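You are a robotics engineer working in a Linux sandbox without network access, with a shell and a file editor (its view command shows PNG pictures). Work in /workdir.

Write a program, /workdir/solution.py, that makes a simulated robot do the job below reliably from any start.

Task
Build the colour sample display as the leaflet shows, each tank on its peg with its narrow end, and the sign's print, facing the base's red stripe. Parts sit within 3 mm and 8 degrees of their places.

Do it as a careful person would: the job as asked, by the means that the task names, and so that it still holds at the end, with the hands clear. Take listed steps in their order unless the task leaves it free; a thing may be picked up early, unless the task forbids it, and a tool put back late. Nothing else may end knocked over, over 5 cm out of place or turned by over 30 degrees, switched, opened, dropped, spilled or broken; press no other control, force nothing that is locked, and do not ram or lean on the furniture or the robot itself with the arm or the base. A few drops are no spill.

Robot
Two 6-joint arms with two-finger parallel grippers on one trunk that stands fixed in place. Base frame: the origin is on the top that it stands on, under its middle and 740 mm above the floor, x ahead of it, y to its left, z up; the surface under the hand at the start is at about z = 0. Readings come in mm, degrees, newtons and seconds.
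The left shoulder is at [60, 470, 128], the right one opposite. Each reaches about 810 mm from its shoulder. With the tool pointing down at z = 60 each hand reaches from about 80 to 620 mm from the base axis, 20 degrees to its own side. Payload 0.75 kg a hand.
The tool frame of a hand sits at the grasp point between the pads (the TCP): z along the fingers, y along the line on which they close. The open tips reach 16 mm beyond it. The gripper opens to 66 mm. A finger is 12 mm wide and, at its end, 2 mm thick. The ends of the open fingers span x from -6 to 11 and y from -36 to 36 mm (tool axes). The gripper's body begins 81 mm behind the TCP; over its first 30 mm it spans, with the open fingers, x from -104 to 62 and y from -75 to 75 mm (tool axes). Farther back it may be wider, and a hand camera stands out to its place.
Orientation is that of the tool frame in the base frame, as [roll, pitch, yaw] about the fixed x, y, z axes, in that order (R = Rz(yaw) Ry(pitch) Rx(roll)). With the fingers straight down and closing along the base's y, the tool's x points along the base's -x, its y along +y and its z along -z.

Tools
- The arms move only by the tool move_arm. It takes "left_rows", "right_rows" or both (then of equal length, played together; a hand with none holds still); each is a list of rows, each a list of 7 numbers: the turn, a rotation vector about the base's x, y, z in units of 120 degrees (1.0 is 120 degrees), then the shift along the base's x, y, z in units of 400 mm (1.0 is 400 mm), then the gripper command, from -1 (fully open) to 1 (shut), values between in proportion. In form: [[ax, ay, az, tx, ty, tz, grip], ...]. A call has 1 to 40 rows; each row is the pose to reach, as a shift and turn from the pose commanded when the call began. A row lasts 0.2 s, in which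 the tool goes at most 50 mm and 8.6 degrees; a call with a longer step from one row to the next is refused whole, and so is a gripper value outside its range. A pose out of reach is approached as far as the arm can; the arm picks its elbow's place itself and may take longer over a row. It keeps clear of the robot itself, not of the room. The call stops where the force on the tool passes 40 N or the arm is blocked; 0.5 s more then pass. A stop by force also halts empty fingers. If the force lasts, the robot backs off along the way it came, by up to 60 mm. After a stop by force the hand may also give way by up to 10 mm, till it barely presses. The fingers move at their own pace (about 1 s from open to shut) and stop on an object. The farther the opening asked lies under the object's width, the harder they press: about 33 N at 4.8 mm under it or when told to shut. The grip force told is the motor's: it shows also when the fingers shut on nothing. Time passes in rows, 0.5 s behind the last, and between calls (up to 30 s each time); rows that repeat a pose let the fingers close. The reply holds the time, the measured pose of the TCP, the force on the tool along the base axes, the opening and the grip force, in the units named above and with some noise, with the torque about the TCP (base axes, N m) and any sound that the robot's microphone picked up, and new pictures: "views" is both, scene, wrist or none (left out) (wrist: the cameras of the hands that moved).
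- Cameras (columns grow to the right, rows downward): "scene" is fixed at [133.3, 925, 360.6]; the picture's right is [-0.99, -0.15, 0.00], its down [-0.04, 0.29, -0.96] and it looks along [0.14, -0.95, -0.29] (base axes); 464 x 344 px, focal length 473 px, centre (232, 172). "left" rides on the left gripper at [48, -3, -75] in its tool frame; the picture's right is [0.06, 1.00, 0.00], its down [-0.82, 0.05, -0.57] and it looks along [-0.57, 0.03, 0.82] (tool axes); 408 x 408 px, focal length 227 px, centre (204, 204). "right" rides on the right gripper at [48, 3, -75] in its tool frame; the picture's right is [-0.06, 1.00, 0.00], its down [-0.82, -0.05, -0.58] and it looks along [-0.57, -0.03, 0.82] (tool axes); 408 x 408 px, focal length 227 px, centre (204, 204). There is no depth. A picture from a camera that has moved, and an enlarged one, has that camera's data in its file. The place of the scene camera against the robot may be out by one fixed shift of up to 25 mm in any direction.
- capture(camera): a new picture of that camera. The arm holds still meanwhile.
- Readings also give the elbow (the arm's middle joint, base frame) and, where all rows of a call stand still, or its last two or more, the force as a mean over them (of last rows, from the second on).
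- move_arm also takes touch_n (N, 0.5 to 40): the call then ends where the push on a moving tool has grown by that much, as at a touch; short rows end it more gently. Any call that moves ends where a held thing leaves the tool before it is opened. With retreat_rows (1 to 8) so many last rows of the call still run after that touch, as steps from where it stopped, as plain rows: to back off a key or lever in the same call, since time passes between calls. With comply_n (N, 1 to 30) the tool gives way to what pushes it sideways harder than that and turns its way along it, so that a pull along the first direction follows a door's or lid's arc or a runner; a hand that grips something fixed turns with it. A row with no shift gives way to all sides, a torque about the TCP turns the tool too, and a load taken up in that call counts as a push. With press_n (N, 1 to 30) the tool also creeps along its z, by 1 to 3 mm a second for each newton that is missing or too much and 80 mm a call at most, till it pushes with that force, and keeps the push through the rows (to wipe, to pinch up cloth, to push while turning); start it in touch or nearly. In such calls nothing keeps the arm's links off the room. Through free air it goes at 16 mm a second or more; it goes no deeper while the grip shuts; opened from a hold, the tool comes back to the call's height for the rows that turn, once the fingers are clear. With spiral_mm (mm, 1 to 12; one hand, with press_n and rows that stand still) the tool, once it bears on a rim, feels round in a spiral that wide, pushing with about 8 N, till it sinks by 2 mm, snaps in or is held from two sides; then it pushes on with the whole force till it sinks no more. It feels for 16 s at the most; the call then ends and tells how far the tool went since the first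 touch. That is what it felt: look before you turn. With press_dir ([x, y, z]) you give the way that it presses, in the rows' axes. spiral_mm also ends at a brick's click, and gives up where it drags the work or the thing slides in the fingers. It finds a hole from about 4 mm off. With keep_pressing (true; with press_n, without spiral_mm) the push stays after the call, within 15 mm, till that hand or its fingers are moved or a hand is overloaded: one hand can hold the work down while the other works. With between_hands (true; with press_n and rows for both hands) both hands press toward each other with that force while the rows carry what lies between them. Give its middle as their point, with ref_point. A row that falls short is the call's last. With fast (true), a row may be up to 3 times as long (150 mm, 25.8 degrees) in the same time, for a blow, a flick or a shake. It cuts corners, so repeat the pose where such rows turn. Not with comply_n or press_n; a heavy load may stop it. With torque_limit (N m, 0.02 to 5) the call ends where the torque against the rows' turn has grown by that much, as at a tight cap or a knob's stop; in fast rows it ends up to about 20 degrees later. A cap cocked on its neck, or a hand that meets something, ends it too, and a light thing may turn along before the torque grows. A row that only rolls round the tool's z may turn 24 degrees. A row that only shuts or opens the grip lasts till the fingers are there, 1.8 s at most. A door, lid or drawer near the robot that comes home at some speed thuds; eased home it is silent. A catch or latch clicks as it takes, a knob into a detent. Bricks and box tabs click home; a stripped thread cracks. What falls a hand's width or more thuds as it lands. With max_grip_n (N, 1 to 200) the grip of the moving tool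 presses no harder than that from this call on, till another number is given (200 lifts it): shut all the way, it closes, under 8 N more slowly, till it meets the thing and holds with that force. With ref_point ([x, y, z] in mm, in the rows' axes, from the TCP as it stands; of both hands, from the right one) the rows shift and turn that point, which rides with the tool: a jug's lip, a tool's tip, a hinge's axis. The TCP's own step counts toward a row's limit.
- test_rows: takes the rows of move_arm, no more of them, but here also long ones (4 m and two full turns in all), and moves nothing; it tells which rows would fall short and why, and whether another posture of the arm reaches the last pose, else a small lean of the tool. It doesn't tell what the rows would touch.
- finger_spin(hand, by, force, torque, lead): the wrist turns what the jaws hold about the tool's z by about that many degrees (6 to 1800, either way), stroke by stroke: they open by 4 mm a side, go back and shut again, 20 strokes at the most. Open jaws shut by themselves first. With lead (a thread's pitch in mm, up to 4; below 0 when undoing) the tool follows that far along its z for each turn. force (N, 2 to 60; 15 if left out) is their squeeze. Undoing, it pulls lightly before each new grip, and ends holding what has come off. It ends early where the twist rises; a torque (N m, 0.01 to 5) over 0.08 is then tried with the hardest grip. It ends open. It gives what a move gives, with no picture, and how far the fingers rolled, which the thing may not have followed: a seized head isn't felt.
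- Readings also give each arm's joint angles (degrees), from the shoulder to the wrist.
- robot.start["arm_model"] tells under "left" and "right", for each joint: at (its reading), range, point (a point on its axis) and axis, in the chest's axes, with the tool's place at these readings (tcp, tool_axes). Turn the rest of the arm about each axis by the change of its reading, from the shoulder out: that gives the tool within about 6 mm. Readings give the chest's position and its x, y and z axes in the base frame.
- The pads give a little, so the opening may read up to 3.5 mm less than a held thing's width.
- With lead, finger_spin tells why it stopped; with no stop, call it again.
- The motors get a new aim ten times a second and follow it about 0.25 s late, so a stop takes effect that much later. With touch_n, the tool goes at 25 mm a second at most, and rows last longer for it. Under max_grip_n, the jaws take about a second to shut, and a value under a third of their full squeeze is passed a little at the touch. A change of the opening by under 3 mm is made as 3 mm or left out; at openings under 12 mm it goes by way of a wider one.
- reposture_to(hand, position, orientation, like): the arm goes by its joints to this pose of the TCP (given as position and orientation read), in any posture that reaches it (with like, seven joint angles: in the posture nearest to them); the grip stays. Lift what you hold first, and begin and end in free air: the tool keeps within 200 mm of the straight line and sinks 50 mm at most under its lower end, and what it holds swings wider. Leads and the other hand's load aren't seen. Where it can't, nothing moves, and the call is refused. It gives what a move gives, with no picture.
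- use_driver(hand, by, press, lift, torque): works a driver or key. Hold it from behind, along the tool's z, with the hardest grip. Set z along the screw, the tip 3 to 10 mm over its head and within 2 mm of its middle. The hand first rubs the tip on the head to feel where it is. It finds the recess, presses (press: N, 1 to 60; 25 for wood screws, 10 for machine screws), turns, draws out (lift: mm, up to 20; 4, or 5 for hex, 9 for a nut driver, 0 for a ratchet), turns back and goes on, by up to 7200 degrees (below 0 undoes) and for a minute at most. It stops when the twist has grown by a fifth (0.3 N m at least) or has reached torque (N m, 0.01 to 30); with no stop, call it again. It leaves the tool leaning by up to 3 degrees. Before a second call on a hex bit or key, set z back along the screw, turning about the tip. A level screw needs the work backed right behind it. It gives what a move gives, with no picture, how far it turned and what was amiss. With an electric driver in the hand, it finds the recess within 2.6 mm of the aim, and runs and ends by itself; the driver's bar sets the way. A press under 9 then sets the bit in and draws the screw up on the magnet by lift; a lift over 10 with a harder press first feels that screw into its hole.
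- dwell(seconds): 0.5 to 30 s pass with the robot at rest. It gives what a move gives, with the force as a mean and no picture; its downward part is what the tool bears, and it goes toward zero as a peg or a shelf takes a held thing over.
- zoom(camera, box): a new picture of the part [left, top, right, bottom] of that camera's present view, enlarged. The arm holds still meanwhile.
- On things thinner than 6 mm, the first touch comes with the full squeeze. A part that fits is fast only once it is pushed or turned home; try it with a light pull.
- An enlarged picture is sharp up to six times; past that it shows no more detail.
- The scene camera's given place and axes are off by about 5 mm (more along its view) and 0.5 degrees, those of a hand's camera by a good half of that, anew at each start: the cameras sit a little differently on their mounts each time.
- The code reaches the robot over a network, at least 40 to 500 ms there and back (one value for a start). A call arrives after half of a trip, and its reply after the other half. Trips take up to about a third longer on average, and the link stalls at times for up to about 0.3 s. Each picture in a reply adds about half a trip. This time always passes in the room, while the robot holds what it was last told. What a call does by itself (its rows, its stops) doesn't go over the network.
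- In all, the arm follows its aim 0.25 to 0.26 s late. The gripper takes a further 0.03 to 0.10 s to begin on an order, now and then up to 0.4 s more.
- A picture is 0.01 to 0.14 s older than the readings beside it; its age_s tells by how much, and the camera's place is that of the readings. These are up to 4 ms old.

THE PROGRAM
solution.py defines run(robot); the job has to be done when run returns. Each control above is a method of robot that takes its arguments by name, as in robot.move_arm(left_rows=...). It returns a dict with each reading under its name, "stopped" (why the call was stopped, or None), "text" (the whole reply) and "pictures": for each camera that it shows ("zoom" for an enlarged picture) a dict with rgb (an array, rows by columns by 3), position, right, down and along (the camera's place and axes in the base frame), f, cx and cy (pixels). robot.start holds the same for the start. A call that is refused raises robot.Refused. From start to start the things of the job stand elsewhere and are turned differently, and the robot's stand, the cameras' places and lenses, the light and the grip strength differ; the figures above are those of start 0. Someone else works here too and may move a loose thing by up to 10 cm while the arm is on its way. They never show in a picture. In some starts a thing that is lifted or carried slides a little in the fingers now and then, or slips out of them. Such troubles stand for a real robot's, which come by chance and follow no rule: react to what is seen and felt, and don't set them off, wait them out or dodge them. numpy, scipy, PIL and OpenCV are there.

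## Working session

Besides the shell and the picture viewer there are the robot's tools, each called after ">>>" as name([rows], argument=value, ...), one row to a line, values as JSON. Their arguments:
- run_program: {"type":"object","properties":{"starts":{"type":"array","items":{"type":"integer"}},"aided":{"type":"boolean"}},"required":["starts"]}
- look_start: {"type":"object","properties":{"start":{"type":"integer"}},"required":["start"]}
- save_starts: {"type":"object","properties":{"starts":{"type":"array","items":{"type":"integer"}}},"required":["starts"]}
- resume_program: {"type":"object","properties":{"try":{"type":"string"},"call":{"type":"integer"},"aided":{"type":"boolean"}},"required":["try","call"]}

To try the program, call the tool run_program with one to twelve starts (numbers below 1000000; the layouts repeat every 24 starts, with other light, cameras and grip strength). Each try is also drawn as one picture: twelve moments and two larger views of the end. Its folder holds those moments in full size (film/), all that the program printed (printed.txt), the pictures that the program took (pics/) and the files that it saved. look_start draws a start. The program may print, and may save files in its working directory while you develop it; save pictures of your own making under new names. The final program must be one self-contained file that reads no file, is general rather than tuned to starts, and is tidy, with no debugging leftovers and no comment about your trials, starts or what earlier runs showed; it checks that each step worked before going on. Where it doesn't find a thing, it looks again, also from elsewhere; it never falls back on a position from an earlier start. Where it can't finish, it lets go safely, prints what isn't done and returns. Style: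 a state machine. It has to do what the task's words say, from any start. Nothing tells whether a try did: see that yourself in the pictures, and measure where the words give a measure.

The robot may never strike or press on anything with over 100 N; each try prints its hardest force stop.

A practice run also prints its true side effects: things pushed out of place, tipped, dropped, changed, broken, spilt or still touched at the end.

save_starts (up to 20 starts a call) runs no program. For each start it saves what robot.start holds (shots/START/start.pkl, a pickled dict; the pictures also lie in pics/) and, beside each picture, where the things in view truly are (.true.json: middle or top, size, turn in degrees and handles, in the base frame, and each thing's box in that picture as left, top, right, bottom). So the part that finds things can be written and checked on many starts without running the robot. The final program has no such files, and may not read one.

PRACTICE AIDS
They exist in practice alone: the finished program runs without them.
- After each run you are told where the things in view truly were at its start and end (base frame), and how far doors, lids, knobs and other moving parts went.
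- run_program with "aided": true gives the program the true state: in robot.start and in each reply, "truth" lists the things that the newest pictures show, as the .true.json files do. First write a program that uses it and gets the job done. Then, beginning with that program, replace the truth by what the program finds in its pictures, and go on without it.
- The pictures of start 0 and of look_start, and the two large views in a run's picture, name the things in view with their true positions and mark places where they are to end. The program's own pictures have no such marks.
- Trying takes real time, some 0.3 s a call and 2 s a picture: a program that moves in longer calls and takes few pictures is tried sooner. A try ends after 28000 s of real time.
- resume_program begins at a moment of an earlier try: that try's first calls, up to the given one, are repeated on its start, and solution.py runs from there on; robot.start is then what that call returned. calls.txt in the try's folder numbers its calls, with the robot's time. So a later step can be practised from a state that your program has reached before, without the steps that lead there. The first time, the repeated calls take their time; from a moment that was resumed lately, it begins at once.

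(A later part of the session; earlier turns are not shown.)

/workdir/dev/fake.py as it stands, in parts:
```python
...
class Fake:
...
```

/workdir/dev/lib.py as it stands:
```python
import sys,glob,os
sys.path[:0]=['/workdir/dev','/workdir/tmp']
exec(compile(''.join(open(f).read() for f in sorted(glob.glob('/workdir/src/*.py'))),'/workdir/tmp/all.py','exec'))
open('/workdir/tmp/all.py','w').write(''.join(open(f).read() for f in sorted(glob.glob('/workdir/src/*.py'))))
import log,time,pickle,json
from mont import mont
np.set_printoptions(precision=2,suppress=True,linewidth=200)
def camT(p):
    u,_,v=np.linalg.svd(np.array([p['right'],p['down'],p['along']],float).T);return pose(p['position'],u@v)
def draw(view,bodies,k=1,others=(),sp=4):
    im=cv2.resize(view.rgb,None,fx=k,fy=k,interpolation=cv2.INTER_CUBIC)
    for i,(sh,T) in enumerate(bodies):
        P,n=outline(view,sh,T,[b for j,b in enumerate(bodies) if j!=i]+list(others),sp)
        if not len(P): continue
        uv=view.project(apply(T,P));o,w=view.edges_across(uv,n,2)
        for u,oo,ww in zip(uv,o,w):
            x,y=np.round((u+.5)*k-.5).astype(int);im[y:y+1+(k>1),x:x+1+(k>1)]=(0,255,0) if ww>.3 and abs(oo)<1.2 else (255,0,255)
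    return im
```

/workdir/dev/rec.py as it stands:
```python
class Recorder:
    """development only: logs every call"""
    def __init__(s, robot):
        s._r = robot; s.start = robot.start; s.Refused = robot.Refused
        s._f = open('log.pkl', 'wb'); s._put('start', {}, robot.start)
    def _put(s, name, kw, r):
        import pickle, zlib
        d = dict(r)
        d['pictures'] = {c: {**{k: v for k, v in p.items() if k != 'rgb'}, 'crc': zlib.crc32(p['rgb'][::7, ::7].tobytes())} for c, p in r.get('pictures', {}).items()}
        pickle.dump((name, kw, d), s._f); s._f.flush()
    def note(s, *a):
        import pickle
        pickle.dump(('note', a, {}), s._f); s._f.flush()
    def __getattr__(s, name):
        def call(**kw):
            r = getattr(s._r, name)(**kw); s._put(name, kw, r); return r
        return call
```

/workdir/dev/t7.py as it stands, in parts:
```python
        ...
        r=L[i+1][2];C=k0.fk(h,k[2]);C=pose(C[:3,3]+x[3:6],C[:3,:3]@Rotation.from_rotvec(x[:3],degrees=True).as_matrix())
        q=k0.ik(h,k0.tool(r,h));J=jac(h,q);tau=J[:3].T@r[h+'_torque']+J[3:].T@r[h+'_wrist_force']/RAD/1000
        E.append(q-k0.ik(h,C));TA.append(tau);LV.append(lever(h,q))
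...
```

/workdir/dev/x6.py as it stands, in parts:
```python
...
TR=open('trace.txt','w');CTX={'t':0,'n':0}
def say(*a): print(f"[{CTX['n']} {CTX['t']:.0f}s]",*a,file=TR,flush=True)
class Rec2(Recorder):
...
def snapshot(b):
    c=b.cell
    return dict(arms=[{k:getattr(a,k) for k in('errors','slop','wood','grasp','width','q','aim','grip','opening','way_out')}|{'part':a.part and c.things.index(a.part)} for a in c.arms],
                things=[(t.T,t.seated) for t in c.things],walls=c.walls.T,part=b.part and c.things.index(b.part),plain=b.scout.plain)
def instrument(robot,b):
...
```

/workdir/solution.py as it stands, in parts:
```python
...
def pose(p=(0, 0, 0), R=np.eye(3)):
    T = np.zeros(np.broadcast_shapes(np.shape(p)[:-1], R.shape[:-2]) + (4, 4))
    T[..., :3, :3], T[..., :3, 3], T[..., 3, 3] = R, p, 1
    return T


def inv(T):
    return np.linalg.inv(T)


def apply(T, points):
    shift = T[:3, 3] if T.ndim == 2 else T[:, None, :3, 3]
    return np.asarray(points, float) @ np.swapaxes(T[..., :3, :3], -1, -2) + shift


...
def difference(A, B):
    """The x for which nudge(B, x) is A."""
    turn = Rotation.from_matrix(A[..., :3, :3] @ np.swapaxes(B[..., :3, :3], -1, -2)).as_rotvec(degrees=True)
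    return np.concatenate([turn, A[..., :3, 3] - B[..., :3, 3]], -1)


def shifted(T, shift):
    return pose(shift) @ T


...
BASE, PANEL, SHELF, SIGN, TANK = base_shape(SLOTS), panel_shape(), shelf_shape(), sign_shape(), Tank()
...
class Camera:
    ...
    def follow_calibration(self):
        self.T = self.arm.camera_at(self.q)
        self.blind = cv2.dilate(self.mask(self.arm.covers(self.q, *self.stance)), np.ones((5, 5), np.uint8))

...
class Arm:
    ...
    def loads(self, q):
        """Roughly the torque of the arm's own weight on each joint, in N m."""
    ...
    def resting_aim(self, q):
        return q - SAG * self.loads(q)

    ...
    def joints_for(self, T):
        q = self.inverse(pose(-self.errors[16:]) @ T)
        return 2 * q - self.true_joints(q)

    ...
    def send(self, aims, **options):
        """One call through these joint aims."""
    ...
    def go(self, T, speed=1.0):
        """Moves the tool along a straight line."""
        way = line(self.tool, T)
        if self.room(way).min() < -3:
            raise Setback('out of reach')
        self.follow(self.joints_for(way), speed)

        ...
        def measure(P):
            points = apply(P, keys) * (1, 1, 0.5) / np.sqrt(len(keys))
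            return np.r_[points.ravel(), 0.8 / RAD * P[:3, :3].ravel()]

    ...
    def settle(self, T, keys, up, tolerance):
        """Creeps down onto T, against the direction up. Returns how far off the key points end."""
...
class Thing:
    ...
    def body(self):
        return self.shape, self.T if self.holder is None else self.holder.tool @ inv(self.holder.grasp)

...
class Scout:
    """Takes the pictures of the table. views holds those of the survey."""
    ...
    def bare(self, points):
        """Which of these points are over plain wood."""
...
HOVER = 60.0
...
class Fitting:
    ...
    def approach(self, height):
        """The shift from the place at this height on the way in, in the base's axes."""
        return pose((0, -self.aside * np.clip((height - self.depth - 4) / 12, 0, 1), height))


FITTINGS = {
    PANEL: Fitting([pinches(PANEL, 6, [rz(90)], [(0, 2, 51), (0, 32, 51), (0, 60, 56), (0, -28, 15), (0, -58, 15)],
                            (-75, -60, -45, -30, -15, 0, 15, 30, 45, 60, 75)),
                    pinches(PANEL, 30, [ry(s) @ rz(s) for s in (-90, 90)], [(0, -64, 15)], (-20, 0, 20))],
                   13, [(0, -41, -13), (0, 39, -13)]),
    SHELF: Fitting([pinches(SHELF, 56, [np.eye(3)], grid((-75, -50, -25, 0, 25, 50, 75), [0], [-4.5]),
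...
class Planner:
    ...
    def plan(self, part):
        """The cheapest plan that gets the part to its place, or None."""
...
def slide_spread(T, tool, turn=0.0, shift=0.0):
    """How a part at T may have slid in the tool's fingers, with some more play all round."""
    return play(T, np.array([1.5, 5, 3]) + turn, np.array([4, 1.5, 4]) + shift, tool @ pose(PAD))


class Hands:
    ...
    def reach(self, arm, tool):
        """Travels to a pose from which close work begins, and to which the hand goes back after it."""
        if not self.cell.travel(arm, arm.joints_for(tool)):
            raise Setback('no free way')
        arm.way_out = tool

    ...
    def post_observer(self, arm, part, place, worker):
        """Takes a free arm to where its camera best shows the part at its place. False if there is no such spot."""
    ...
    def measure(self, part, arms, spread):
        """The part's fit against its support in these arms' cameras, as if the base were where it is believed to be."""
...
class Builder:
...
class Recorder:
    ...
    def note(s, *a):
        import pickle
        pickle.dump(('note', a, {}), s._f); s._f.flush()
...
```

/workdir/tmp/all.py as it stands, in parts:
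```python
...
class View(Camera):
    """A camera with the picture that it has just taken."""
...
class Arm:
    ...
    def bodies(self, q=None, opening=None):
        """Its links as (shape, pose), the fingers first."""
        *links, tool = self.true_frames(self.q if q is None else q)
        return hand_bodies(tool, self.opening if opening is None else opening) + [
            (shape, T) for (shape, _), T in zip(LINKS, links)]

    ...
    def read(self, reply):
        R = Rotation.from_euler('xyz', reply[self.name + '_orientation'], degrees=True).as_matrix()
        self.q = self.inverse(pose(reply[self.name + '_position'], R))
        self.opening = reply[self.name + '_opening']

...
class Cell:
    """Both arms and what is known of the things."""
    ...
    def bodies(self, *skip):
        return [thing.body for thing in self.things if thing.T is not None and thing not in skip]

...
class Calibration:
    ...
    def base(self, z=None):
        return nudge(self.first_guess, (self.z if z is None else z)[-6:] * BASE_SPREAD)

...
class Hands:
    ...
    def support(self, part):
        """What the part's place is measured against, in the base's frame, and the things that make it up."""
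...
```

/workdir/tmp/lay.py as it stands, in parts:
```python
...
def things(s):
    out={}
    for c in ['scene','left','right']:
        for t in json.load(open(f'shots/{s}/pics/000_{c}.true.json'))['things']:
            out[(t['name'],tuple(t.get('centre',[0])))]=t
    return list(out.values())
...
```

```bash
cd /workdir; for s in 0 5; do echo "#### $s"; cut -c1-210 runs/014_start$s/trace.txt | grep -v 'identify.*tank' | sed -n 7,75p; done
```

```text
#### 0
[60 139s]  identify leaflet [507.2  54.2   2.2] y-93.0 t0.1 0.5s
[60 139s]  identify stock [322.3 397.2  16.3] y-98.6 t0.4 2.0s
[62 147s]  recognise stock True [321.7 396.3  16.9] y-98.5 t1.2 d [-0.7  0.4  0.1 -0.5 -0.9  0.6] q [0.81, 0.4] 1.0s
[62 147s]  identify shelf [ 276.4 -161.4   21.4] y8.8 t1.5 1.0s
[62 147s]  identify shelf [258.9 239.1  18.5] y3.7 t5.2 1.0s
[62 147s] == find_part side panel
[64 175s]  recognise side panel True [331.2 396.1  16.7] y-98.6 t0.6 d [ 0.5 -0.4 -0.1  0.6  1.1 -0.1] q [0.88] 0.1s
[64 175s]  plan ('2.3', 'left', 'D', 6, array([ 0.,  2., 51.]), 'lean 0', 'goal [337.8  23.9  19.6]') 0.2s
[64 175s] == pick side panel
[68 182s]  recognise side panel True [330.9 396.1  16.5] y-98.6 t0.4 d [ 0.3 -0.   0.1 -0.3  0.  -0.2] q [0.91] 0.1s
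[72 187s]   settle 3 steps, off 0.9
[73 188s]   closed 5.0
[75 191s]  plan ('0.9', 'left', 'D', 6, array([ 0.,  2., 51.]), 'lean 0', 'goal [337.8  23.9  19.6]') 0.1s
[75 191s] == seat side panel
[80 202s]   observer True 1.8s
[82 202s]   measure anchor 0.87/45 0.5 anchor 0.94/386 0.4 q 0.78/279 d [ 0.1 -0.4 -0.2 -0.1 -1.9 -0.2] rel [ 0.   0.3 -0.8  0.5  3.4 62.7] 0.5s
[85 205s]   measure anchor 0.67/44 1.2 anchor 0.93/318 0.5 q 0.78/309 d [ 0.3  0.2 -0.2  0.6  1.1 -1.1] rel [-0.5 -0.2 -0.5 -0.3  0.2 24.2] 1.0s
[97 220s]   settle 12 steps, off 1.3
[104 228s]   press 7 steps [ 0.  -0.5  0. ] 12.1 push [  1.6   7.9 -17.3]
[106 228s]   measure anchor 0.90/40 0.2 anchor 0.93/298 0.5 q 0.76/307 d [-1.  -0.4  0.5  1.4 -1.5  0.1] rel [ 1.2  0.3  0.3 -0.9  2.2 12.1] 0.5s
[110 231s]   measure anchor 0.92/58 2.0 anchor 0.93/322 0.6 q 0.75/287 d [ 0.1 -0.1 -0.2  0.3  0.1 -0.5] rel [ 0.1  0.2 -0.2 -2.4  0.5 28.8] 0.5s
[117 240s]   settle 7 steps, off 0.7
[125 249s]   press 8 steps [ 0.3 -0.5  0. ] 12.0 push [  1.8   4.4 -20.9]
[127 249s]   measure anchor 0.90/39 0.0 anchor 0.94/304 0.6 q 0.82/337 d [-0.3 -0.3 -0.1  1.6 -1.2  0.6] rel [ 0.6  0.3  0.1 -1.6  2.  12.6] 0.5s
[131 253s]   measure anchor 0.73/46 0.3 anchor 0.93/320 0.7 q 0.82/322 d [ 0.  -0.2 -0.   0.4 -0.4  0.1] rel [-0.4  0.2  0.1 -1.9 -1.  24.4] 0.5s
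[141 266s]   settle 10 steps, off 0.8
[149 275s]   press 8 steps [-0.5  0.3  0. ] 0.2 push [  0.9   2.5 -16.8]
[151 275s]   measure anchor 0.85/57 6.3 anchor 0.95/299 0.7 q 0.69/267 d [ 1.3  1.  -0.5 -1.8  2.9  0.7] rel [-1.5 -1.  -0.5  1.7 -3.6  0.9] 1.8s
[155 280s]   measure anchor 0.92/59 4.0 anchor 0.92/320 0.6 q 0.67/263 d [-1.2 -1.1  0.2  2.4 -2.  -1.4] rel [ 1.   1.1  0.5 -4.3  2.9 25.1] 1.9s
[160 288s]   settle 5 steps, off 0.7
[165 294s]   press 5 steps [ 0.5 -1.3  0. ] 12.0 push [  2.9   3.7 -17.3]
[167 294s]   measure anchor 0.90/38 0.0 anchor 0.94/300 0.5 q 0.78/335 d [ 0.1  0.1  0.2  1.6 -1.8  0. ] rel [ 0.1 -0.1  0.1 -1.5  3.5 12.1] 0.4s
[168 296s] !!! SETBACK the part does not go in openings [5.0, 65.9]
[169 298s]  plan ('3.9', 'left', 'D', 6, array([-1. ,  0.7, 51.8]), 'lean 1', 'goal [337.8  23.9  19.6]') 0.1s
[169 298s] == seat side panel
[171 302s]   observer True 1.6s
[173 302s]   measure anchor 0.84/38 0.7 anchor 0.90/390 0.4 q 0.91/376 d [-0.4 -0.8 -0.   0.5 -0.6  0.2] rel [ 0.7  0.6 -0.2 -1.2  0.2 58.5] 0.4s
[176 305s]   measure anchor 0.87/37 0.2 anchor 0.89/375 0.6 q 0.85/344 d [ 0.1 -0.2  0.   1.   0.4 -1. ] rel [ 0.2  0.6 -0.2 -1.9  0.3 34.1] 0.5s
[188 320s]   settle 12 steps, off 3.5
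[196 329s]   press 8 steps [-0.4 -0.2  0. ] -0.3 push [  1.8   3.1 -18. ]
[198 329s]   measure anchor 0.82/58 7.0 anchor 0.89/341 1.0 q 0.70/233 d [ 0.1 -0.4 -0.1  0.2  0.5 -0.7] rel [ 0.3  0.3 -0.2  0.2 -0.4 -1. ] 1.3s
[203 335s]   measure anchor 0.78/75 3.1 anchor 0.89/356 1.0 q 0.86/389 d [ 0.  -0.2 -0.1  0.2  0.2  0.4] rel [ 0.   0.2 -0.1 -0.2 -0.2  0.4] 0.5s
[203 335s] == find_part side panel
[206 342s]  recognise side panel True [337.4 440.3  16.1] y-98.5 t0.5 d [ 0.5 -0.7  0.   0.1  0.8  0.2] q [0.84] 0.1s
[206 342s]  plan None 0.1s
[206 342s] !!! SETBACK there is no way to take it to its place openings [65.9, 65.9]
[206 342s] == find_part side panel
[208 346s]  recognise side panel True [337.3 440.   15.4] y-98.7 t0.5 d [ 0.1  0.2 -0.2 -0.1 -0.3 -0.7] q [0.85] 0.1s
[208 346s]  plan None 0.1s
[208 346s] !!! SETBACK there is no way to take it to its place openings [65.9, 65.9]
[208 346s] == find_part side panel
[210 349s]  recognise side panel True [337.8 440.7  16. ] y-98.5 t0.1 d [ 0.3 -0.2  0.2  0.5  0.7  0.6] q [0.85] 0.1s
[210 349s]  plan None 0.1s
[210 349s] !!! SETBACK there is no way to take it to its place openings [65.9, 65.9]
[210 349s] == find_part side panel
[212 352s]  recognise side panel True [337.4 440.4  16.3] y-98.6 t0.5 d [-0.4  0.1 -0.1 -0.4 -0.3  0.3] q [0.85] 0.1s
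[212 352s]  plan None 0.1s
[212 352s] !!! SETBACK there is no way to take it to its place openings [65.9, 65.9]
[212 352s] == find_part side panel
[214 355s]  recognise side panel True [337.5 440.5  16.4] y-98.5 t0.5 d [0.  0.  0.1 0.1 0.1 0.1] q [0.87] 0.1s
[214 355s]  plan None 0.1s
[214 355s] !!! SETBACK there is no way to take it to its place openings [65.9, 65.9]
[214 355s] == put_aside side panel
[214 355s] == finish shelf
[216 364s] END 1 cpu 90
#### 5
[67 162s]  identify leaflet [566.   21.1   2.1] y-91.8 t0.2 0.6s
[67 162s]  identify stock [454.5 356.6  19.2] y-102.0 t0.1 3.2s
[69 174s]  recognise stock True [455.7 356.5  18.7] y-102.0 t0.3 d [-0.1 -0.2 -0.   1.3 -0.1 -0.5] q [0.88, 0.51] 1.0s
[69 174s]  identify shelf [378.8 172.2  21.2] y-178.1 t1.2 1.1s
[69 174s]  identify shelf [ 250.  -174.4    6.6] y17.4 t1.6 0.9s
[69 174s] == find_part side panel
[71 195s]  recognise side panel True [463.6 354.5  18.4] y-101.9 t0.2 d [ 0.1  0.2  0.  -0.9 -0.1 -0.4] q [0.88] 0.1s
[71 195s]  plan ('3.3', 'left', 'D', 6, array([ 0. ,  2. , 52.3]), 'lean 15', 'goal [420.2   0.9  19.7]') 0.2s
[71 195s] == pick side panel
[74 201s]  recognise side panel True [462.7 354.7  19.3] y-102.0 t0.4 d [-0.   0.3 -0.1 -1.   0.2  0.9] q [0.91] 0.1s
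[78 206s]   settle 3 steps, off 0.6
[79 208s]   closed 5.0
[81 211s]  plan ('1.6', 'left', 'D', 6, array([-0. ,  2. , 52.3]), 'lean 15', 'goal [420.2   0.9  19.7]') 0.1s
[81 211s] == seat side panel
[84 220s]   observer True 2.1s
[86 220s]   measure anchor 0.77/81 1.0 anchor 0.87/315 0.1 q 0.80/282 d [-0.4  0.1  0.1  0.3 -1.9 -1.6] rel [ 0.4 -0.2 -0.   3.6  1.3 61.2] 0.5s
[89 223s]   measure anchor 0.93/83 0.2 anchor 0.84/290 1.0 q 0.79/310 d [ 0.2  0.1 -0.1  0.  -0.9 -0.4] rel [ 0.1  0.5 -0.2 -0.9  3.4 34. ] 0.3s
[93 229s]   settle 4 steps, off 0.9
[99 237s]   press 6 steps [-0.8  0.3  0. ] 0.1 push [ -1.5  -1.1 -17.2]
[101 237s]   measure anchor 0.79/68 5.7 anchor 0.89/279 0.8 q 0.80/298 d [ 1.   0.7 -0.5 -0.   3.3  1.2] rel [-1.  -0.8 -0.6  1.  -3.6  1.3] 0.5s
[105 241s]   measure anchor 0.95/70 0.1 anchor 0.81/283 1.0 q 0.77/301 d [-1.1 -0.6  0.5  1.7 -3.8 -0.9] rel [ 0.6  0.2  0.7 -1.5  2.1 24.9] 0.5s
[112 251s]   settle 7 steps, off 1.2
[119 260s]   press 7 steps [-0.6  0.2  0. ] 0.2 push [ -2.5  -0.2 -17.1]
[121 260s]   measure anchor 0.80/68 5.5 anchor 0.88/281 0.9 q 0.80/296 d [ 1.3  0.4 -0.2  0.2  2.   1.3] rel [-1.  -0.5 -0.5  0.4 -2.3  1.4] 0.5s
[125 264s]   measure anchor 0.80/80 3.0 anchor 0.84/295 1.3 q 0.80/314 d [-1.  -0.8  0.3  2.  -3.3 -1. ] rel [ 0.4  0.3  0.3  0.1  0.6 23. ] 1.8s
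[134 278s]   settle 9 steps, off 0.9
[142 288s]   press 8 steps [ 0.8 -0.4  0. ] 0.6 push [ -0.3   1.8 -22.8]
[144 288s]   measure anchor 0.95/80 0.5 anchor 0.89/286 0.8 q 0.83/297 d [ 0.5  0.9 -0.  -0.6  1.  -0.5] rel [-0.  -0.9 -0.1 -0.1 -0.7  0.1] 0.5s
[149 293s]   measure anchor 0.96/135 1.5 anchor 0.89/287 0.6 q 0.86/361 d [ 0.1 -0.2 -0.1  0.4  0.4  0.4] rel [-0.1  0.2 -0.1 -0.4 -0.4  0.4] 0.5s
[149 293s] == find_part side panel
[154 304s]  recognise side panel True [472.3 398.3  18.5] y-102.2 t0.6 d [-0.4  0.3 -0.2 -1.6 -0.4 -0.1] q [0.88] 0.1s
[154 304s]  plan ('2.2', 'left', 'D', 6, array([ 0. ,  2. , 52.3]), 'lean 15', 'goal [192.3   8.5  20.1]') 0.1s
[154 304s] == pick side panel
[157 309s]  recognise side panel True [471.1 399.3  19.9] y-102.0 t0.6 d [ 0.5  0.6  0.2 -1.2  1.   1.4] q [0.92] 0.1s
[162 316s]   settle 4 steps, off 0.8
[163 318s]   closed 5.0
[165 321s]  plan ('0.8', 'left', 'D', 6, array([ 0. ,  2. , 52.3]), 'lean 15', 'goal [192.3   8.5  20.1]') 0.1s
[165 321s] == seat side panel
[168 330s]   observer True 2.1s
[170 330s]   measure anchor 0.95/85 0.4 anchor 0.85/246 0.5 q 0.81/291 d [-0.4  0.6 -0.2 -0.7 -3.  -0.1] rel [ 0.9 -0.7 -0.2 -0.2  2.8 62.9] 0.5s
[173 333s]   measure anchor 0.96/104 3.6 anchor 0.84/243 0.6 q 0.83/304 d [ 0.1 -0.1 -0.  -0.  -0.2 -0. ] rel [ 0.   0.3  0.1 -2.3  0.5 30.2] 0.5s
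[185 350s]   settle 12 steps, off 0.8
[191 357s]   press 6 steps [ 1. -2.  0.] 13.1 push [ -4.6   4.6 -18.3]
[193 357s]   measure anchor 0.95/76 2.3 anchor 0.85/207 0.6 q 0.85/304 d [ 0.9 -0.2  0.1  0.8  0.4 -0.4] rel [-0.3  0.4  0.1 -1.7  1.4 12.7] 0.5s
[197 361s]   measure anchor 0.78/84 2.0 anchor 0.82/240 0.6 q 0.84/317 d [-0.   0.1 -0.1  1.1 -0.1  1. ] rel [ 0.2 -0.2 -0.2  1.1  1.1 27.8] 1.3s
[202 369s]   settle 5 steps, off 0.4
[208 376s]   press 6 steps [-0.7 -0.8  0. ] 0.6 push [ -0.4   2.3 -13.8]
[210 376s]   measure anchor 0.82/78 5.2 anchor 0.85/203 0.6 q 0.82/260 d [ 0.2 -0.1 -0.  -0.2  0.4 -0.8] rel [-0.1  0.3 -0.1  0.9  0.4 -0.2] 0.6s
[215 382s]   measure anchor 0.97/161 0.5 anchor 0.85/204 0.6 q 0.86/344 d [ 0.3 -0.1  0.2 -0.1 -0.5 -0.2] rel [-0.3  0.1  0.2  0.1  0.5 -0.2] 0.7s
[215 382s] == find_part shelf
[218 389s]  recognise shelf True [379.1 172.6  22.5] y-178.2 t0.4 d [-1.6 -0.2 -0.   0.3  0.4  1.3] q [0.78] 0.1s
[218 389s]  plan ('1.6', 'left', 'D', 56, array([ 0. ,  0. , -4.5]), 'lean 0', 'goal [307.8  49.6  56. ]') 1.1s
[218 389s] == pick shelf
[220 394s]  recognise shelf True [378.8 172.6  22.2] y-178.2 t0.3 d [ 0.2 -0.1 -0.  -0.4 -0.  -0.3] q [0.88] 0.1s
[228 405s]   settle 7 steps, off 0.7
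[229 407s]   closed 55.2
[231 410s]  plan ('0.8', 'left', 'D', 56, array([ 0. ,  0. , -4.5]), 'lean 0', 'goal [307.8  49.6  56. ]') 0.4s
[231 410s] == seat shelf
[234 422s]   observer True 2.4s
[236 422s]   measure anchor 0.91/51 0.3 anchor 0.77/345 0.8 q 0.85/386 d [ 0.4  0.6 -0.3 -0.2 -1.  -0.3] rel [-0.6 -1.  -0.3  0.4 -6.4 60.7] 0.5s
[239 425s]   measure anchor 0.82/52 0.3 anchor 0.80/270 0.5 q 0.86/398 d [ 0.1 -0.   0.1 -0.2 -0.9 -0.4] rel [ 0.1 -0.2  0.3 -0.7 -6.8 24.3] 0.5s
[243 431s]   settle 4 steps, off 1.5
[251 441s]   press 8 steps [0.6 0.1 0. ] 3.4 push [ -2.9   2.4 -23.2]
[253 441s]   measure anchor 0.94/170 0.6 anchor 0.79/206 0.7 q 0.85/384 d [ 0.1 -1.9 -0.3 -0.4 -1.3  0.5] rel [ 0.1  1.9 -0.4 -0.2  1.1  3.9] 0.6s
[257 445s]   measure anchor 0.83/50 0.1 anchor 0.77/224 0.9 q 0.87/396 d [ 0.1  0.1  0.1 -0.2 -0.8  0.3] rel [-0.5 -0.2 -0.4  1.8 -5.5 20.2] 0.6s
[261 452s]   settle 4 steps, off 0.6
[269 461s]   press 8 steps [0.9 0.2 0. ] 3.4 push [ -3.6   2.2 -23.9]
[271 461s]   measure anchor 0.90/161 0.5 anchor 0.78/204 1.0 q 0.89/397 d [ 0.1 -1.4 -0.2 -1.1 -1.4  0.4] rel [-0.1  1.9 -0.4  0.2  1.3  3.8] 1.2s
[275 466s]   measure anchor 0.83/54 0.2 anchor 0.77/252 1.0 q 0.88/407 d [-0.  -0.   0.   0.2 -1.1  0.5] rel [ 0.1  0.2 -0.2 -2.4 -6.1 21.5] 0.6s
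```

```bash
cd /workdir; grep -l "spiral\|press_n" dev/*.py runs/*/solution.py | head; ls runs | sed 's/_start.*//' | uniq -c; for s in 6; do echo "#### $s"; cut -c1-200 runs/014_start$s/trace.txt | awk '/== find_part sign/{f=1} f' | head -70; done
```

```text
      1 002
      1 004
      1 005
      2 006
      1 007
      1 008
      1 009
      6 010
     12 011
     12 012
      1 013
      8 014
#### 6
[847 1141s] == find_part sign
[851 1151s]  recognise sign True [349.1 307.5   2.9] y15.3 t0.7 d [-0.7 -0.4 -0.1  1.5 -0.4 -1.8] q [0.92] 0.0s
[851 1151s]  plan ('1.8', 'left', 'D', 3, array([ 0. ,  0. , 51.3]), 'lean 15', 'goal [258.2 -26.5  96. ]') 0.3s
[851 1151s] == pick sign
[855 1157s]  recognise sign True [349.1 306.2   4.9] y15.5 t1.1 d [-0.5  0.4  0.2  0.  -1.3  2. ] q [0.98] 0.0s
[859 1162s]   settle 3 steps, off 0.3
[860 1163s]   closed 1.9
[862 1165s]  plan ('1.0', 'left', 'D', 3, array([ 0. , -0. , 51.3]), 'lean 15', 'goal [258.2 -26.5  96. ]') 0.2s
[862 1165s] == seat sign
[865 1178s]   observer True 1.7s
[867 1178s]   measure anchor 0.85/112 1.2 anchor 0.91/124 2.6 q 0.79/382 d [ 2.   0.5 -0.3  0.3  3.2 -0.1] rel [-2.  -1.  -0.5  1.5 -3.4 62.1] 0.5s
[870 1179s]   measure anchor 0.92/47 0.8 anchor 0.74/112 0.7 q 0.77/405 d [-1.5 -0.2 -0.1 -1.3 -1.   1.7] rel [ 1.   0.3  0.1  0.5  1.9 43. ] 0.6s
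[877 1187s]   settle 7 steps, off 0.7
[881 1191s]   press 4 steps [-0.2 -0.2  0. ] 29.2 push [ 1.6 -0.5 -7.2]
[883 1191s]   measure anchor 0.94/80 1.4 anchor 0.94/128 2.6 q 0.84/468 d [-1.1 -0.  -0.1 -0.2  1.4  0. ] rel [ 1.4  0.4 -0.1  0.6 -1.1 29.3] 1.3s
[887 1195s]   measure anchor 0.94/87 1.1 anchor 0.73/111 0.8 q 0.90/406 d [ 0.1  0.3  0.2 -1.1  0.9 -0.2] rel [-0.  -0.2  0.1 -0.3 -2.3 44.6] 0.6s
[889 1198s]   settle 2 steps, off 0.3
[893 1202s]   press 4 steps [ 0.4 -0.2  0. ] 29.3 push [  0.5   1.7 -12. ]
[895 1202s]   measure anchor 0.93/88 1.1 anchor 0.77/102 0.9 q 0.90/453 d [ 0.1  0.2  0.1 -0.4  1.6 -1.4] rel [ 0.2  0.1  0.   0.4 -1.4 27.9] 0.4s
[899 1204s]   measure anchor 0.95/87 1.4 anchor 0.72/106 0.9 q 0.90/408 d [ 0.1  0.  -0.2 -1.1  1.   0.2] rel [ 0.2 -0.  -0.2  0.9 -1.6 45.8] 1.2s
[902 1209s]   settle 3 steps, off 1.0
[907 1214s]   press 5 steps [0.2 0.1 0. ] 28.4 push [  2.6   0.9 -14. ]
[909 1214s]   measure anchor 0.93/89 1.2 anchor 0.95/134 2.6 q 0.87/440 d [-0.4  0.4 -0.5 -1.3  2.8 -0.4] rel [ 0.7 -0.1 -0.3  1.7 -2.6 27.9] 0.4s
[913 1217s]   measure anchor 0.94/94 1.8 anchor 0.90/136 2.5 q 0.88/398 d [ 0.1 -0.   0.2 -0.1  1.3  1.3] rel [ 0.3  0.3  0.3 -1.3 -2.8 48.2] 0.4s
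[916 1220s]   settle 3 steps, off 1.4
[926 1230s]   press 10 steps [ 1.2 -0.8  0. ] 15.2 push [ -7.6   0.9 -25.3]
[928 1230s]   measure anchor 0.91/53 1.7 anchor 0.70/89 1.9 q 0.90/462 d [ 1.7  7.4 -0.3 -4.7  1.5 -0.9] rel [ 0.1 -7.1 -0.   3.5  0.1 14.3] 0.9s
[929 1233s] !!! SETBACK the part does not go in openings [1.9, 65.7]
[930 1234s]  plan ('3.9', 'left', 'D', 3, array([ 3.5,  0.1, 50.7]), 'lean 23', 'goal [258.2 -26.5  96. ]') 0.2s
[930 1234s] == seat sign
[932 1238s]   observer True 1.4s
[934 1238s]   measure anchor 0.94/142 1.5 anchor 0.72/117 0.7 q 0.85/370 d [ 0.2 -0.5  0.5 -0.7  0.3  0.8] rel [-0.5  0.5  0.5  0.1 -1.1 57.8] 0.4s
[937 1240s]   measure anchor 0.92/107 0.7 anchor 0.72/116 0.6 q 0.89/428 d [ 0.1  0.2 -0.  -1.9  1.9 -0.2] rel [-0.1 -0.2 -0.1  3.7  0.  41.1] 1.0s
[948 1252s]   settle 11 steps, off 0.9
[953 1257s]   press 5 steps [ 0.6 -0.1  0. ] 28.9 push [  0.6   0.5 -12.5]
[955 1257s]   measure anchor 0.92/105 1.1 anchor 0.85/140 2.6 q 0.80/409 d [-0.2  0.1 -0.1 -0.9  1.7 -0.2] rel [ 0.4 -0.1 -0.1  0.7 -1.5 28.7] 0.8s
[959 1260s]   measure anchor 0.94/109 1.1 anchor 0.71/118 0.8 q 0.89/408 d [ 0.1 -0.2  0.  -0.4  0.9 -0.1] rel [ 0.3  0.2  0.1 -0.1 -1.2 46.7] 0.7s
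[961 1263s]   settle 2 steps, off 0.6
[966 1268s]   press 5 steps [-0.3 -0.3  0. ] 29.2 push [  0.9   1.4 -15. ]
[968 1268s]   measure anchor 0.91/102 1.1 anchor 0.87/148 3.0 q 0.85/471 d [ 1.5 -0.  -0.5 -0.6  4.1 -1.9] rel [-1.2  0.  -0.6  1.6 -3.5 27.3] 0.7s
[972 1271s]   measure anchor 0.94/104 1.0 anchor 0.71/120 0.9 q 0.87/444 d [ 0.4 -0.   0.3 -1.1  0.3  0.9] rel [-0.5 -0.1  0.   3.1  1.  44.1] 0.4s
[975 1275s]   settle 3 steps, off 0.4
[990 1289s]   press 15 steps [ 1.2 -1.3  0. ] 15.1 push [ -9.2  -1.3 -25.4]
[992 1289s]   measure anchor 0.88/65 0.7 anchor 0.86/104 4.2 q 0.78/450 d [ 0.3  6.8 -1.1 -3.8  1.6  0.7] rel [ 1.4 -6.5 -0.8  2.6  0.2 15.7] 1.7s
[996 1294s]   measure anchor 0.90/118 0.6 anchor 0.71/120 1.0 q 0.83/388 d [-0.4  0.4  0.9 -1.6 -0.1  0. ] rel [ 0.8 -0.4  0.9  1.2 -0.2 43.2] 0.6s
[1001 1300s]   settle 5 steps, off 0.7
[1005 1304s]   press 4 steps [0.4 0.1 0. ] 29.6 push [-3.4 -2.2 -9.6]
[1007 1304s]   measure anchor 0.91/122 0.9 anchor 0.89/153 2.7 q 0.77/391 d [ 0.1  0.6  0.6 -1.6  1.1  0.2] rel [ 0.1 -0.4  0.4  1.4 -1.  29.8] 1.2s
[1008 1306s] !!! SETBACK the part does not go in openings [1.9, 65.7]
[1009 1308s]  plan ('4.0', 'left', 'D', 3, array([ 3.7, -1.7, 48.4]), 'lean 29', 'goal [258.2 -26.5  96. ]') 0.2s
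[1009 1308s] == seat sign
[1011 1312s]   observer True 2.0s
[1013 1312s]   measure anchor 0.88/148 0.7 anchor 0.83/143 2.8 q 0.91/470 d [ 1.5 -0.7 -0.9 -1.6  4.9 -2.1] rel [-1.7  0.2 -0.9  2.7 -5.  55.8] 1.2s
[1016 1315s]   measure anchor 0.92/130 1.3 anchor 0.83/136 2.8 q 0.88/500 d [-1.5  0.5 -0.  -1.3 -0.2  0.8] rel [ 1.7 -0.2  0.3  1.7  0.5 44.4] 1.1s
[1023 1323s]   settle 7 steps, off 0.7
[1027 1327s]   press 4 steps [ 0.5 -0.2  0. ] 29.5 push [  1.2   0.8 -15. ]
[1029 1327s]   measure anchor 0.91/118 1.1 anchor 0.82/103 3.0 q 0.80/443 d [-0.1  0.3 -0.2  1.2  0.8 -0.1] rel [ 0.4 -0.1 -0.  -1.5 -0.9 29.3] 1.1s
[1033 1331s]   measure anchor 0.95/127 0.8 anchor 0.86/132 3.0 q 0.85/462 d [ 1.8 -0.1  0.4  1.1  1.7  0.4] rel [-2.1 -0.7  0.4 -1.  -3.7 41.8] 1.1s
[1035 1334s]   settle 2 steps, off 1.0
[1041 1340s]   press 6 steps [0.3 0.3 0. ] 29.3 push [  0.7  -0.1 -13.8]
[1043 1340s]   measure anchor 0.91/96 1.0 anchor 0.83/100 3.0 q 0.82/489 d [ 1.6 -0.5 -0.1  1.1  1.  -1.4] rel [-1.7  0.3 -0.2 -1.1 -1.6 27.9] 0.6s
[1047 1343s]   measure anchor 0.94/87 0.8 anchor 0.84/123 2.7 q 0.74/422 d [ 0.8  0.6 -0.1  1.2  1.4  0.5] rel [-0.7 -0.4 -0.4 -1.  -0.3 44.2] 0.5s
[1057 1354s]   settle 10 steps, off 0.7
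[1070 1366s]   press 13 steps [ 0.3 -1.7  0. ] 16.1 push [ -1.8   6.  -34.6]
[1072 1366s]   measure anchor 0.84/58 0.9 anchor 0.82/79 6.2 q 0.76/406 d [ 1.8  6.8 -0.5 -2.8  1.6 -0.8] rel [-0.1 -6.7 -0.6  2.4  0.6 15.3] 1.2s
[1076 1370s]   measure anchor 0.88/115 1.0 anchor 0.85/125 2.7 q 0.75/400 d [-0.   0.9 -0.1  0.3  1.2 -0.2] rel [ 0.3 -1.   0.3 -0.5 -3.1 42.6] 1.1s
[1081 1376s]   settle 5 steps, off 0.8
[1095 1390s]   press 14 steps [ 2.  -2.4  0. ] 1.3 push [ -6.1   4.1 -19.4]
[1097 1390s]   measure anchor 0.73/39 3.0 anchor 0.64/56 5.6 q 0.63/342 d [ 0.4 -0.9 -0.  -4.7  3.   2.8] rel [-0.1  1.1 -0.   2.8 -0.1  4.1] 3.2s
[1098 1395s] !!! SETBACK the part does not go in openings [1.9, 65.7]
```

```bash
cd /workdir; for s in 0 1 2 3 4 5 6 7; do echo "#### $s"; awk '/== /{st=$4" "$5" "$6} /SETBACK/{sub(/openings.*/,""); print $1,$2,st,":",substr($0,index($0,"SETBACK")+8,60)}' runs/014_start$s/trace.txt | grep -v "no way to"; done
```

```text
#### 0
[168 296s] seat side panel : the part does not go in 
#### 1
[221 389s] pick shelf  : the fingers did not get round the part 
[311 527s] pick blue tank : stopped in row 1 (left hand): the force on the tool passed i
[415 660s] seat purple tank : the part is not home 
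[816 1167s] seat sign  : the part does not go in 
[905 1249s] seat sign  : the part does not go in 
[996 1333s] seat sign  : the part does not go in 
[1066 1398s] seat sign  : the part does not go in 
[1140 1465s] seat sign  : the part does not go in 
[1238 1582s] seat sign  : the part does not go in 
[1327 1672s] seat sign  : the part does not go in 
[1407 1746s] seat sign  : the part does not go in 
[1519 1889s] seat sign  : the part does not go in 
#### 2
[194 376s] pick shelf  : stopped in row 1 (left hand): the held thing left the tool; 
[308 566s] seat shelf  : the part does not go in 
[383 644s] seat shelf  : the part does not go in 
[462 724s] seat shelf  : the part does not go in 
[572 861s] seat blue tank : the part is not home 
[667 978s] seat purple tank : the part is not home 
[740 1063s] seat black tank : the part is not home 
[759 1088s] pick black tank : the fingers did not get round the part 
[895 1248s] seat red tank : the part is not home 
[957 1334s] seat orange tank : the part does not show where it should be 
[959 1336s] seat orange tank : the part does not show where it should be 
[961 1337s] seat orange tank : the part does not show where it should be 
[963 1339s] seat orange tank : the part does not show where it should be 
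[965 1340s] seat orange tank : the part does not show where it should be 
[967 1343s] seat orange tank : the part does not show where it should be 
[969 1346s] seat orange tank : the part does not show where it should be 
[971 1348s] seat orange tank : the part does not show where it should be 
[973 1350s] seat orange tank : the part does not show where it should be 
[1031 1419s] seat yellow tank : the part is not home 
#### 3
[337 613s] seat purple tank : the part does not go in 
[533 865s] seat orange tank : the part is not home 
[546 887s] pick orange tank : stopped in row 1 (right hand): the held thing left the tool;
[594 990s] find_part orange tank : it was not found 
[635 1078s] find_part orange tank : it was not found 
[677 1155s] find_part orange tank : it was not found 
[851 1390s] seat sign  : the part does not go in 
[943 1497s] seat sign  : the part does not go in 
#### 4
[238 415s] seat side panel : the part does not go in 
[464 702s] seat blue tank : the part is not home 
[543 826s] pick black tank : row 4 (row 4: the arm would meet the robot's body; short by 
[551 842s] pick black tank : row 2 (row 2: the arm would meet the robot's body; short by 
[559 857s] pick black tank : row 4 (row 4: the arm would meet the robot's body; short by 
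#### 5
[317 524s] pick shelf  : stopped in row 2 (right hand): the force on the tool passed 
[338 559s] pick shelf  : stopped in row 4 (right hand): the held thing left the tool;
[345 578s] pick shelf  : the part is not where it was 
[350 590s] pick shelf  : the part is not where it was 
[356 608s] pick shelf  : the part is not where it was 
[362 627s] pick shelf  : the part is not where it was 
[368 644s] pick shelf  : the part is not where it was 
#### 6
[348 531s] pick purple tank : the part is not where it was 
[509 748s] seat red tank : the part does not show where it should be 
[643 905s] seat orange tank : the part does not go in 
[654 919s] relay orange tank : stopped in row 2 (right hand): the force on the tool passed 
[665 932s] relay orange tank : stopped in row 2 (right hand): the force on the tool passed 
[929 1233s] seat sign  : the part does not go in 
[1008 1306s] seat sign  : the part does not go in 
[1098 1395s] seat sign  : the part does not go in 
[1197 1490s] seat sign  : the part is not home 
#### 7
[261 481s] pick blue tank : the part is not where it was 
[342 603s] relay purple tank : stopped in row 1 (right hand): the held thing left the tool;
[356 636s] pick purple tank : the part is not where it was 
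[366 654s] pick purple tank : the part is not where it was 
[373 670s] pick purple tank : the part is not where it was 
[383 689s] pick purple tank : the part is not where it was 
[400 725s] pick purple tank : the part is not where it was 
[411 745s] pick purple tank : the part is not where it was 
[459 832s] find_part purple tank : it was not found 
[496 879s] seat black tank : the part is not home 
[537 931s] seat black tank : the part is not home 
[597 997s] seat black tank : the part is not home 
[666 1075s] seat black tank : the part is not home 
[708 1128s] seat black tank : the part is not home 
[740 1172s] seat black tank : the part is not home 
[783 1230s] seat black tank : the part is not home 
[863 1324s] seat black tank : the part is not home 
[1138 1719s] relay green tank : stopped in row 2 (right hand): the force on the tool passed 
```

```bash
cd /workdir; cat > dev/replay.py <<'E'
"""rebuilds cell state and views from a run's log"""
from fake import *
class Run:
    def __init__(s,run):
        s.L=log.read(run);s.start=int(str(run).split('_')[1]);s.calls=[None];s.views={};s.states=[];s.measures=[];s.fits=[]
        for n,k,r in s.L[1:]:
            if n!='note': s.calls.append((n,k,r))
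            elif k[0]=='view': s.views[k[6]]=k
            elif k[0]=='state': s.states.append(k)
            elif k[0]=='measure': s.measures.append(k)
            elif k[0]=='fit': s.fits.append(k)
        f=Fake(0);f.start=s.L[0][2];f.r=dict(f.start);s.robot=f;s.cell=Cell(f)
    def restore(s,snap,c=None):
        c=c or s.cell
        for t,(T,seated) in zip(c.things,snap['things']): t.T,t.seated,t.holder=T,seated,None
        for a,d in zip(c.arms,snap['arms']):
            for k,v in d.items():
                if k!='part': setattr(a,k,v)
            a.part=None if d['part'] is None else c.things[d['part']]
            if a.part: a.part.holder=a
        c.walls.T=snap['walls'];s.part=None if snap['part'] is None else c.things[snap['part']];s.plain=snap['plain']
        return c
    def view(s,n):
        k=s.views[n];c=s.restore(k[7]);a=c.left if k[1]=='left' else c.right
        v=View(a,list(s.calls[n][2]['pictures'].values())[0]);v.truth=s.calls[n][2].get('truth');v.n=n;return v
    def truth(s,n,name):
        return [t for t in s.calls[n][2].get('truth') or [] if name in t['name']]
E
cat > dev/r1.py <<'E'
from replay import *
R=Run(sys.argv[1]);ims=[]
for n in map(int,sys.argv[2:]):
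    m=[m for m in R.measures if m[4]==n][0]
    F=[f for f in R.fits if f[7]==n];f=F[-1]
    for vn,VT in zip(f[1],f[2]):
        v=R.view(vn);c=R.cell;part=c.things[m[1]];v.T=VT
        sup,mem=Hands(c,None).support(part)
        im=draw(v,[(part.shape,m[2]),(sup,c.base.T)],2,c.bodies(part,*mem));ims.append(cv2.resize(im,(700,700),interpolation=cv2.INTER_AREA))
while len(ims)%2: ims.append(0*ims[0])
im=np.vstack([np.hstack(ims[i:i+2]) for i in range(0,len(ims),2)])
cv2.imwrite('/workdir/tmp/o.png',im[...,::-1])
E
python3 dev/r1.py 14_6 883 968
```

```text
(no output)
```

View /workdir/tmp/o.png

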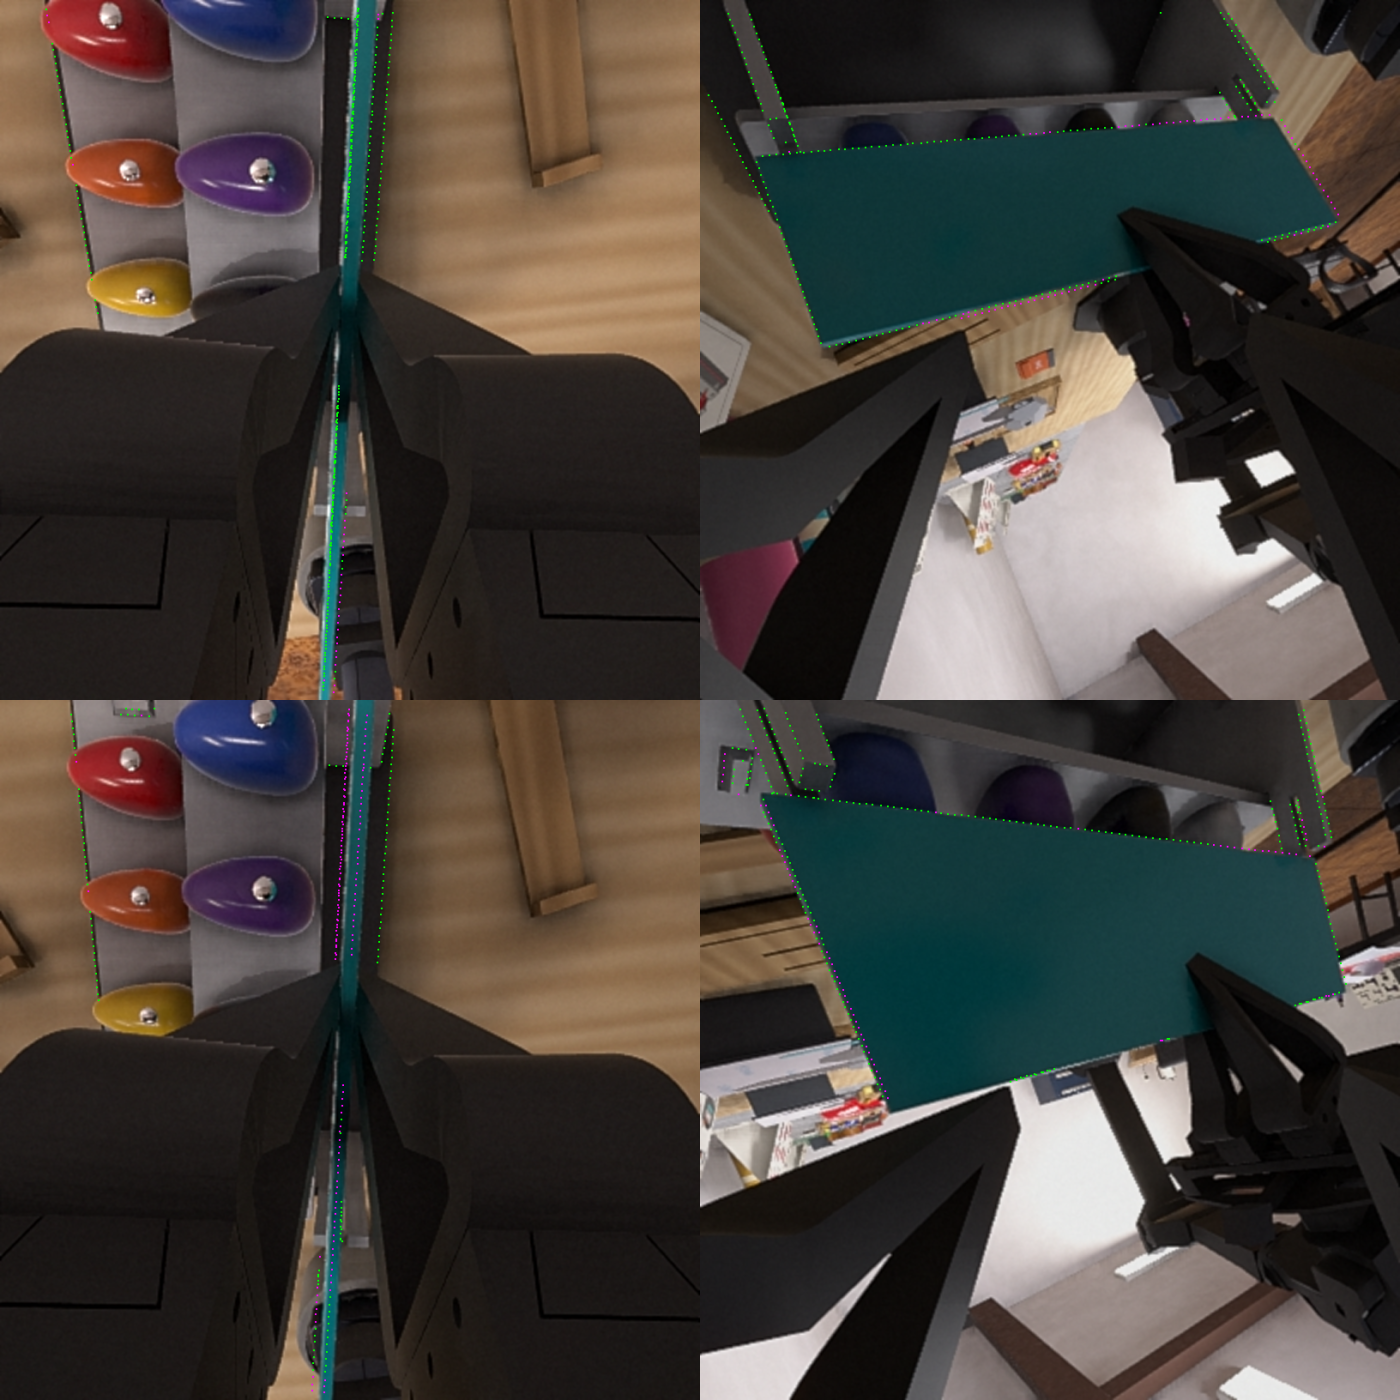

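```bash
cd /workdir; cat dev/build.py; cat > dev/mkres.py <<'E'
"""python3 dev/mkres.py RUN CALL [extra.py]: solution.py that goes on from that state of the run"""
from replay import *
import base64,zlib,subprocess
R=Run(sys.argv[1]);n=int(sys.argv[2])
k=[k for k in R.states if k[2]==n][-1];snap=k[3]
if snap['plain'] is None:
    first=[s for s in R.states if s[1]=='calibrate'][0][2];V=[R.view(i) for i in sorted(R.views) if i<=first]
    c=R.restore([s for s in R.states if s[1]=='choose_part'][0][3]);sc=Scout(c);sc.views=V
    for v in V: v.follow_calibration()
    sc.bare(np.zeros((1,3)));snap['plain']=sc.plain
st={a:b for a,b in R.L[0][2].items() if a not in('truth','text')}
st['pictures']={a:{x:y for x,y in p.items()} for a,p in st['pictures'].items()}
blob=base64.b85encode(zlib.compress(pickle.dumps((st,snap,k[1],n,R.calls[n][2].get('time',0))))).decode()
open('/workdir/tmp/blob.py','w').write(f'BLOB={blob!r}\n')
print('state',k[1],'part',snap['part'])
subprocess.run(['python3','dev/build.py','dev/x6.py','tmp/blob.py','dev/res.py']+sys.argv[3:],cwd='/workdir')
E
cat > dev/res.py <<'E'
def resumed(robot):
    import base64,zlib
    st,snap,state,n,t=pickle.loads(zlib.decompress(base64.b85decode(BLOB)))
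    for p in st['pictures'].values(): p['rgb']=np.zeros((408,408,3),np.uint8)
    class W:
        start=st;Refused=robot.Refused
        def __getattr__(s,k): return getattr(robot,k)
    r=Rec2(W());b=Builder(r);instrument(r,b);c=b.cell;CTX['t']=t
    for th,(T,seated) in zip(c.things,snap['things']): th.T,th.seated=T,seated
    for a,d in zip(c.arms,snap['arms']):
        for k,v in d.items():
            if k!='part': setattr(a,k,v)
        a.part=None if d['part'] is None else c.things[d['part']]
        if a.part: a.part.holder=a
    c.walls.T=snap['walls'];b.part=None if snap['part'] is None else c.things[snap['part']];b.scout.plain=snap['plain']
    return r,b,state
def tell(r,name):
    for t in CTX['last'].get('truth') or []:
        if name in t['name']: say('     truth',t['name'],t['centre'],t['yaw'],t['tilt'])
def run(robot):
    r,b,state=resumed(robot)
    try:
        if 'experiment' in globals(): return experiment(r,b)
        b.survey=lambda:(b.find_part if b.part.holder is None else b.make_plan) if b.part and not b.part.seated else b.choose_part
        b.run()
    except Exception: traceback.print_exc(file=TR);raise
    finally: r.note('state','end',CTX['n'],snapshot(b));say('END',sum(p.seated for p in b.cell.parts),f'cpu {time.process_time():.0f}')
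E
cat > dev/y1.py <<'E'
def experiment(r,b):
    cell,h,part=b.cell,b.hands,b.part;arm=part.holder;fitting=FITTINGS[part.shape];place=b.planner.plan(part).goal
    name=part.name.split()[-1] if part.shape is not TANK else part.name.split()[0]
    def tool_at(height,off=(0,0,0)): return cell.base.T@pose(off)@fitting.approach(height)@inv(cell.base.T)@place@arm.grasp
    def remeasure(k):
        fit=h.measure(part,arms,k*slide_spread(part.body[1],arm.tool));arm.grasp=inv(fit.T)@arm.tool;tell(r,name)
    h.reach(arm,tool_at(HOVER));arms=[arm]
    if part.shape is not TANK and h.post_observer(arm.other,part,place,[arm.q,arm.joints_for(tool_at(0))]): arms.append(arm.other)
    remeasure(1)
    for off,opts in TRIALS:
        say('-- trial',off,opts)
        arm.go(tool_at(fitting.depth+16),0.5);remeasure(0.5);keys=apply(inv(arm.grasp),fitting.keys)
        arm.settle(tool_at(fitting.depth+2,off),keys,Z,0.8);remeasure(0.5);T0=arm.tool;aim0=arm.aim
        try: arm.send(arm.aim[None].repeat(3,0),press_dir=[0,0,-1],**opts)
        except Setback as e: say('  stopped',e)
        say(CTX['last']['text'][:700].replace('\n',' | '));say('  moved',difference(inv(cell.base.T)@arm.tool,inv(cell.base.T)@T0))
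        remeasure(1)
        T1=arm.tool;arm.send(arm.aim[None].repeat(3,0));say('  then',difference(arm.tool,T1),CTX['last'][arm.name+'_wrist_force'])
        arm.aim=arm.resting_aim(arm.q)
        arm.go(shifted(arm.tool,(fitting.depth+12)*Z),0.3);arm.go(tool_at(HOVER),0.5);remeasure(1)
TRIALS=[((0,2.5,0),dict(press_n=8,spiral_mm=4)),((0,-2.5,0),dict(press_n=8,spiral_mm=4)),((0,0,0),dict(press_n=8,spiral_mm=4)),((0,3.5,0),dict(press_n=4,spiral_mm=5))]
E
python3 dev/mkres.py 14_6 862 dev/y1.py; sed -n 858,866p runs/014_start6/calls.txt | cut -c1-150
```

```text
import sys,glob
src=''.join(open(f).read() for f in sorted(glob.glob('/workdir/src/*.py')))
if len(sys.argv)>1:
    src+='\n\n'+open('/workdir/dev/rec.py').read()+'\n\n'+open(sys.argv[1]).read()
open('/workdir/solution.py','w').write(src)
state seat part 15
858 1160.7 s move_arm
859 1161.7 s move_arm
860 1162.7 s move_arm
861 1164.0 s move_arm
862 1165.4 s move_arm
863 1171.9 s move_arm
864 1173.0 s move_arm
865 1177.8 s move_arm
866 1177.9 s capture
```

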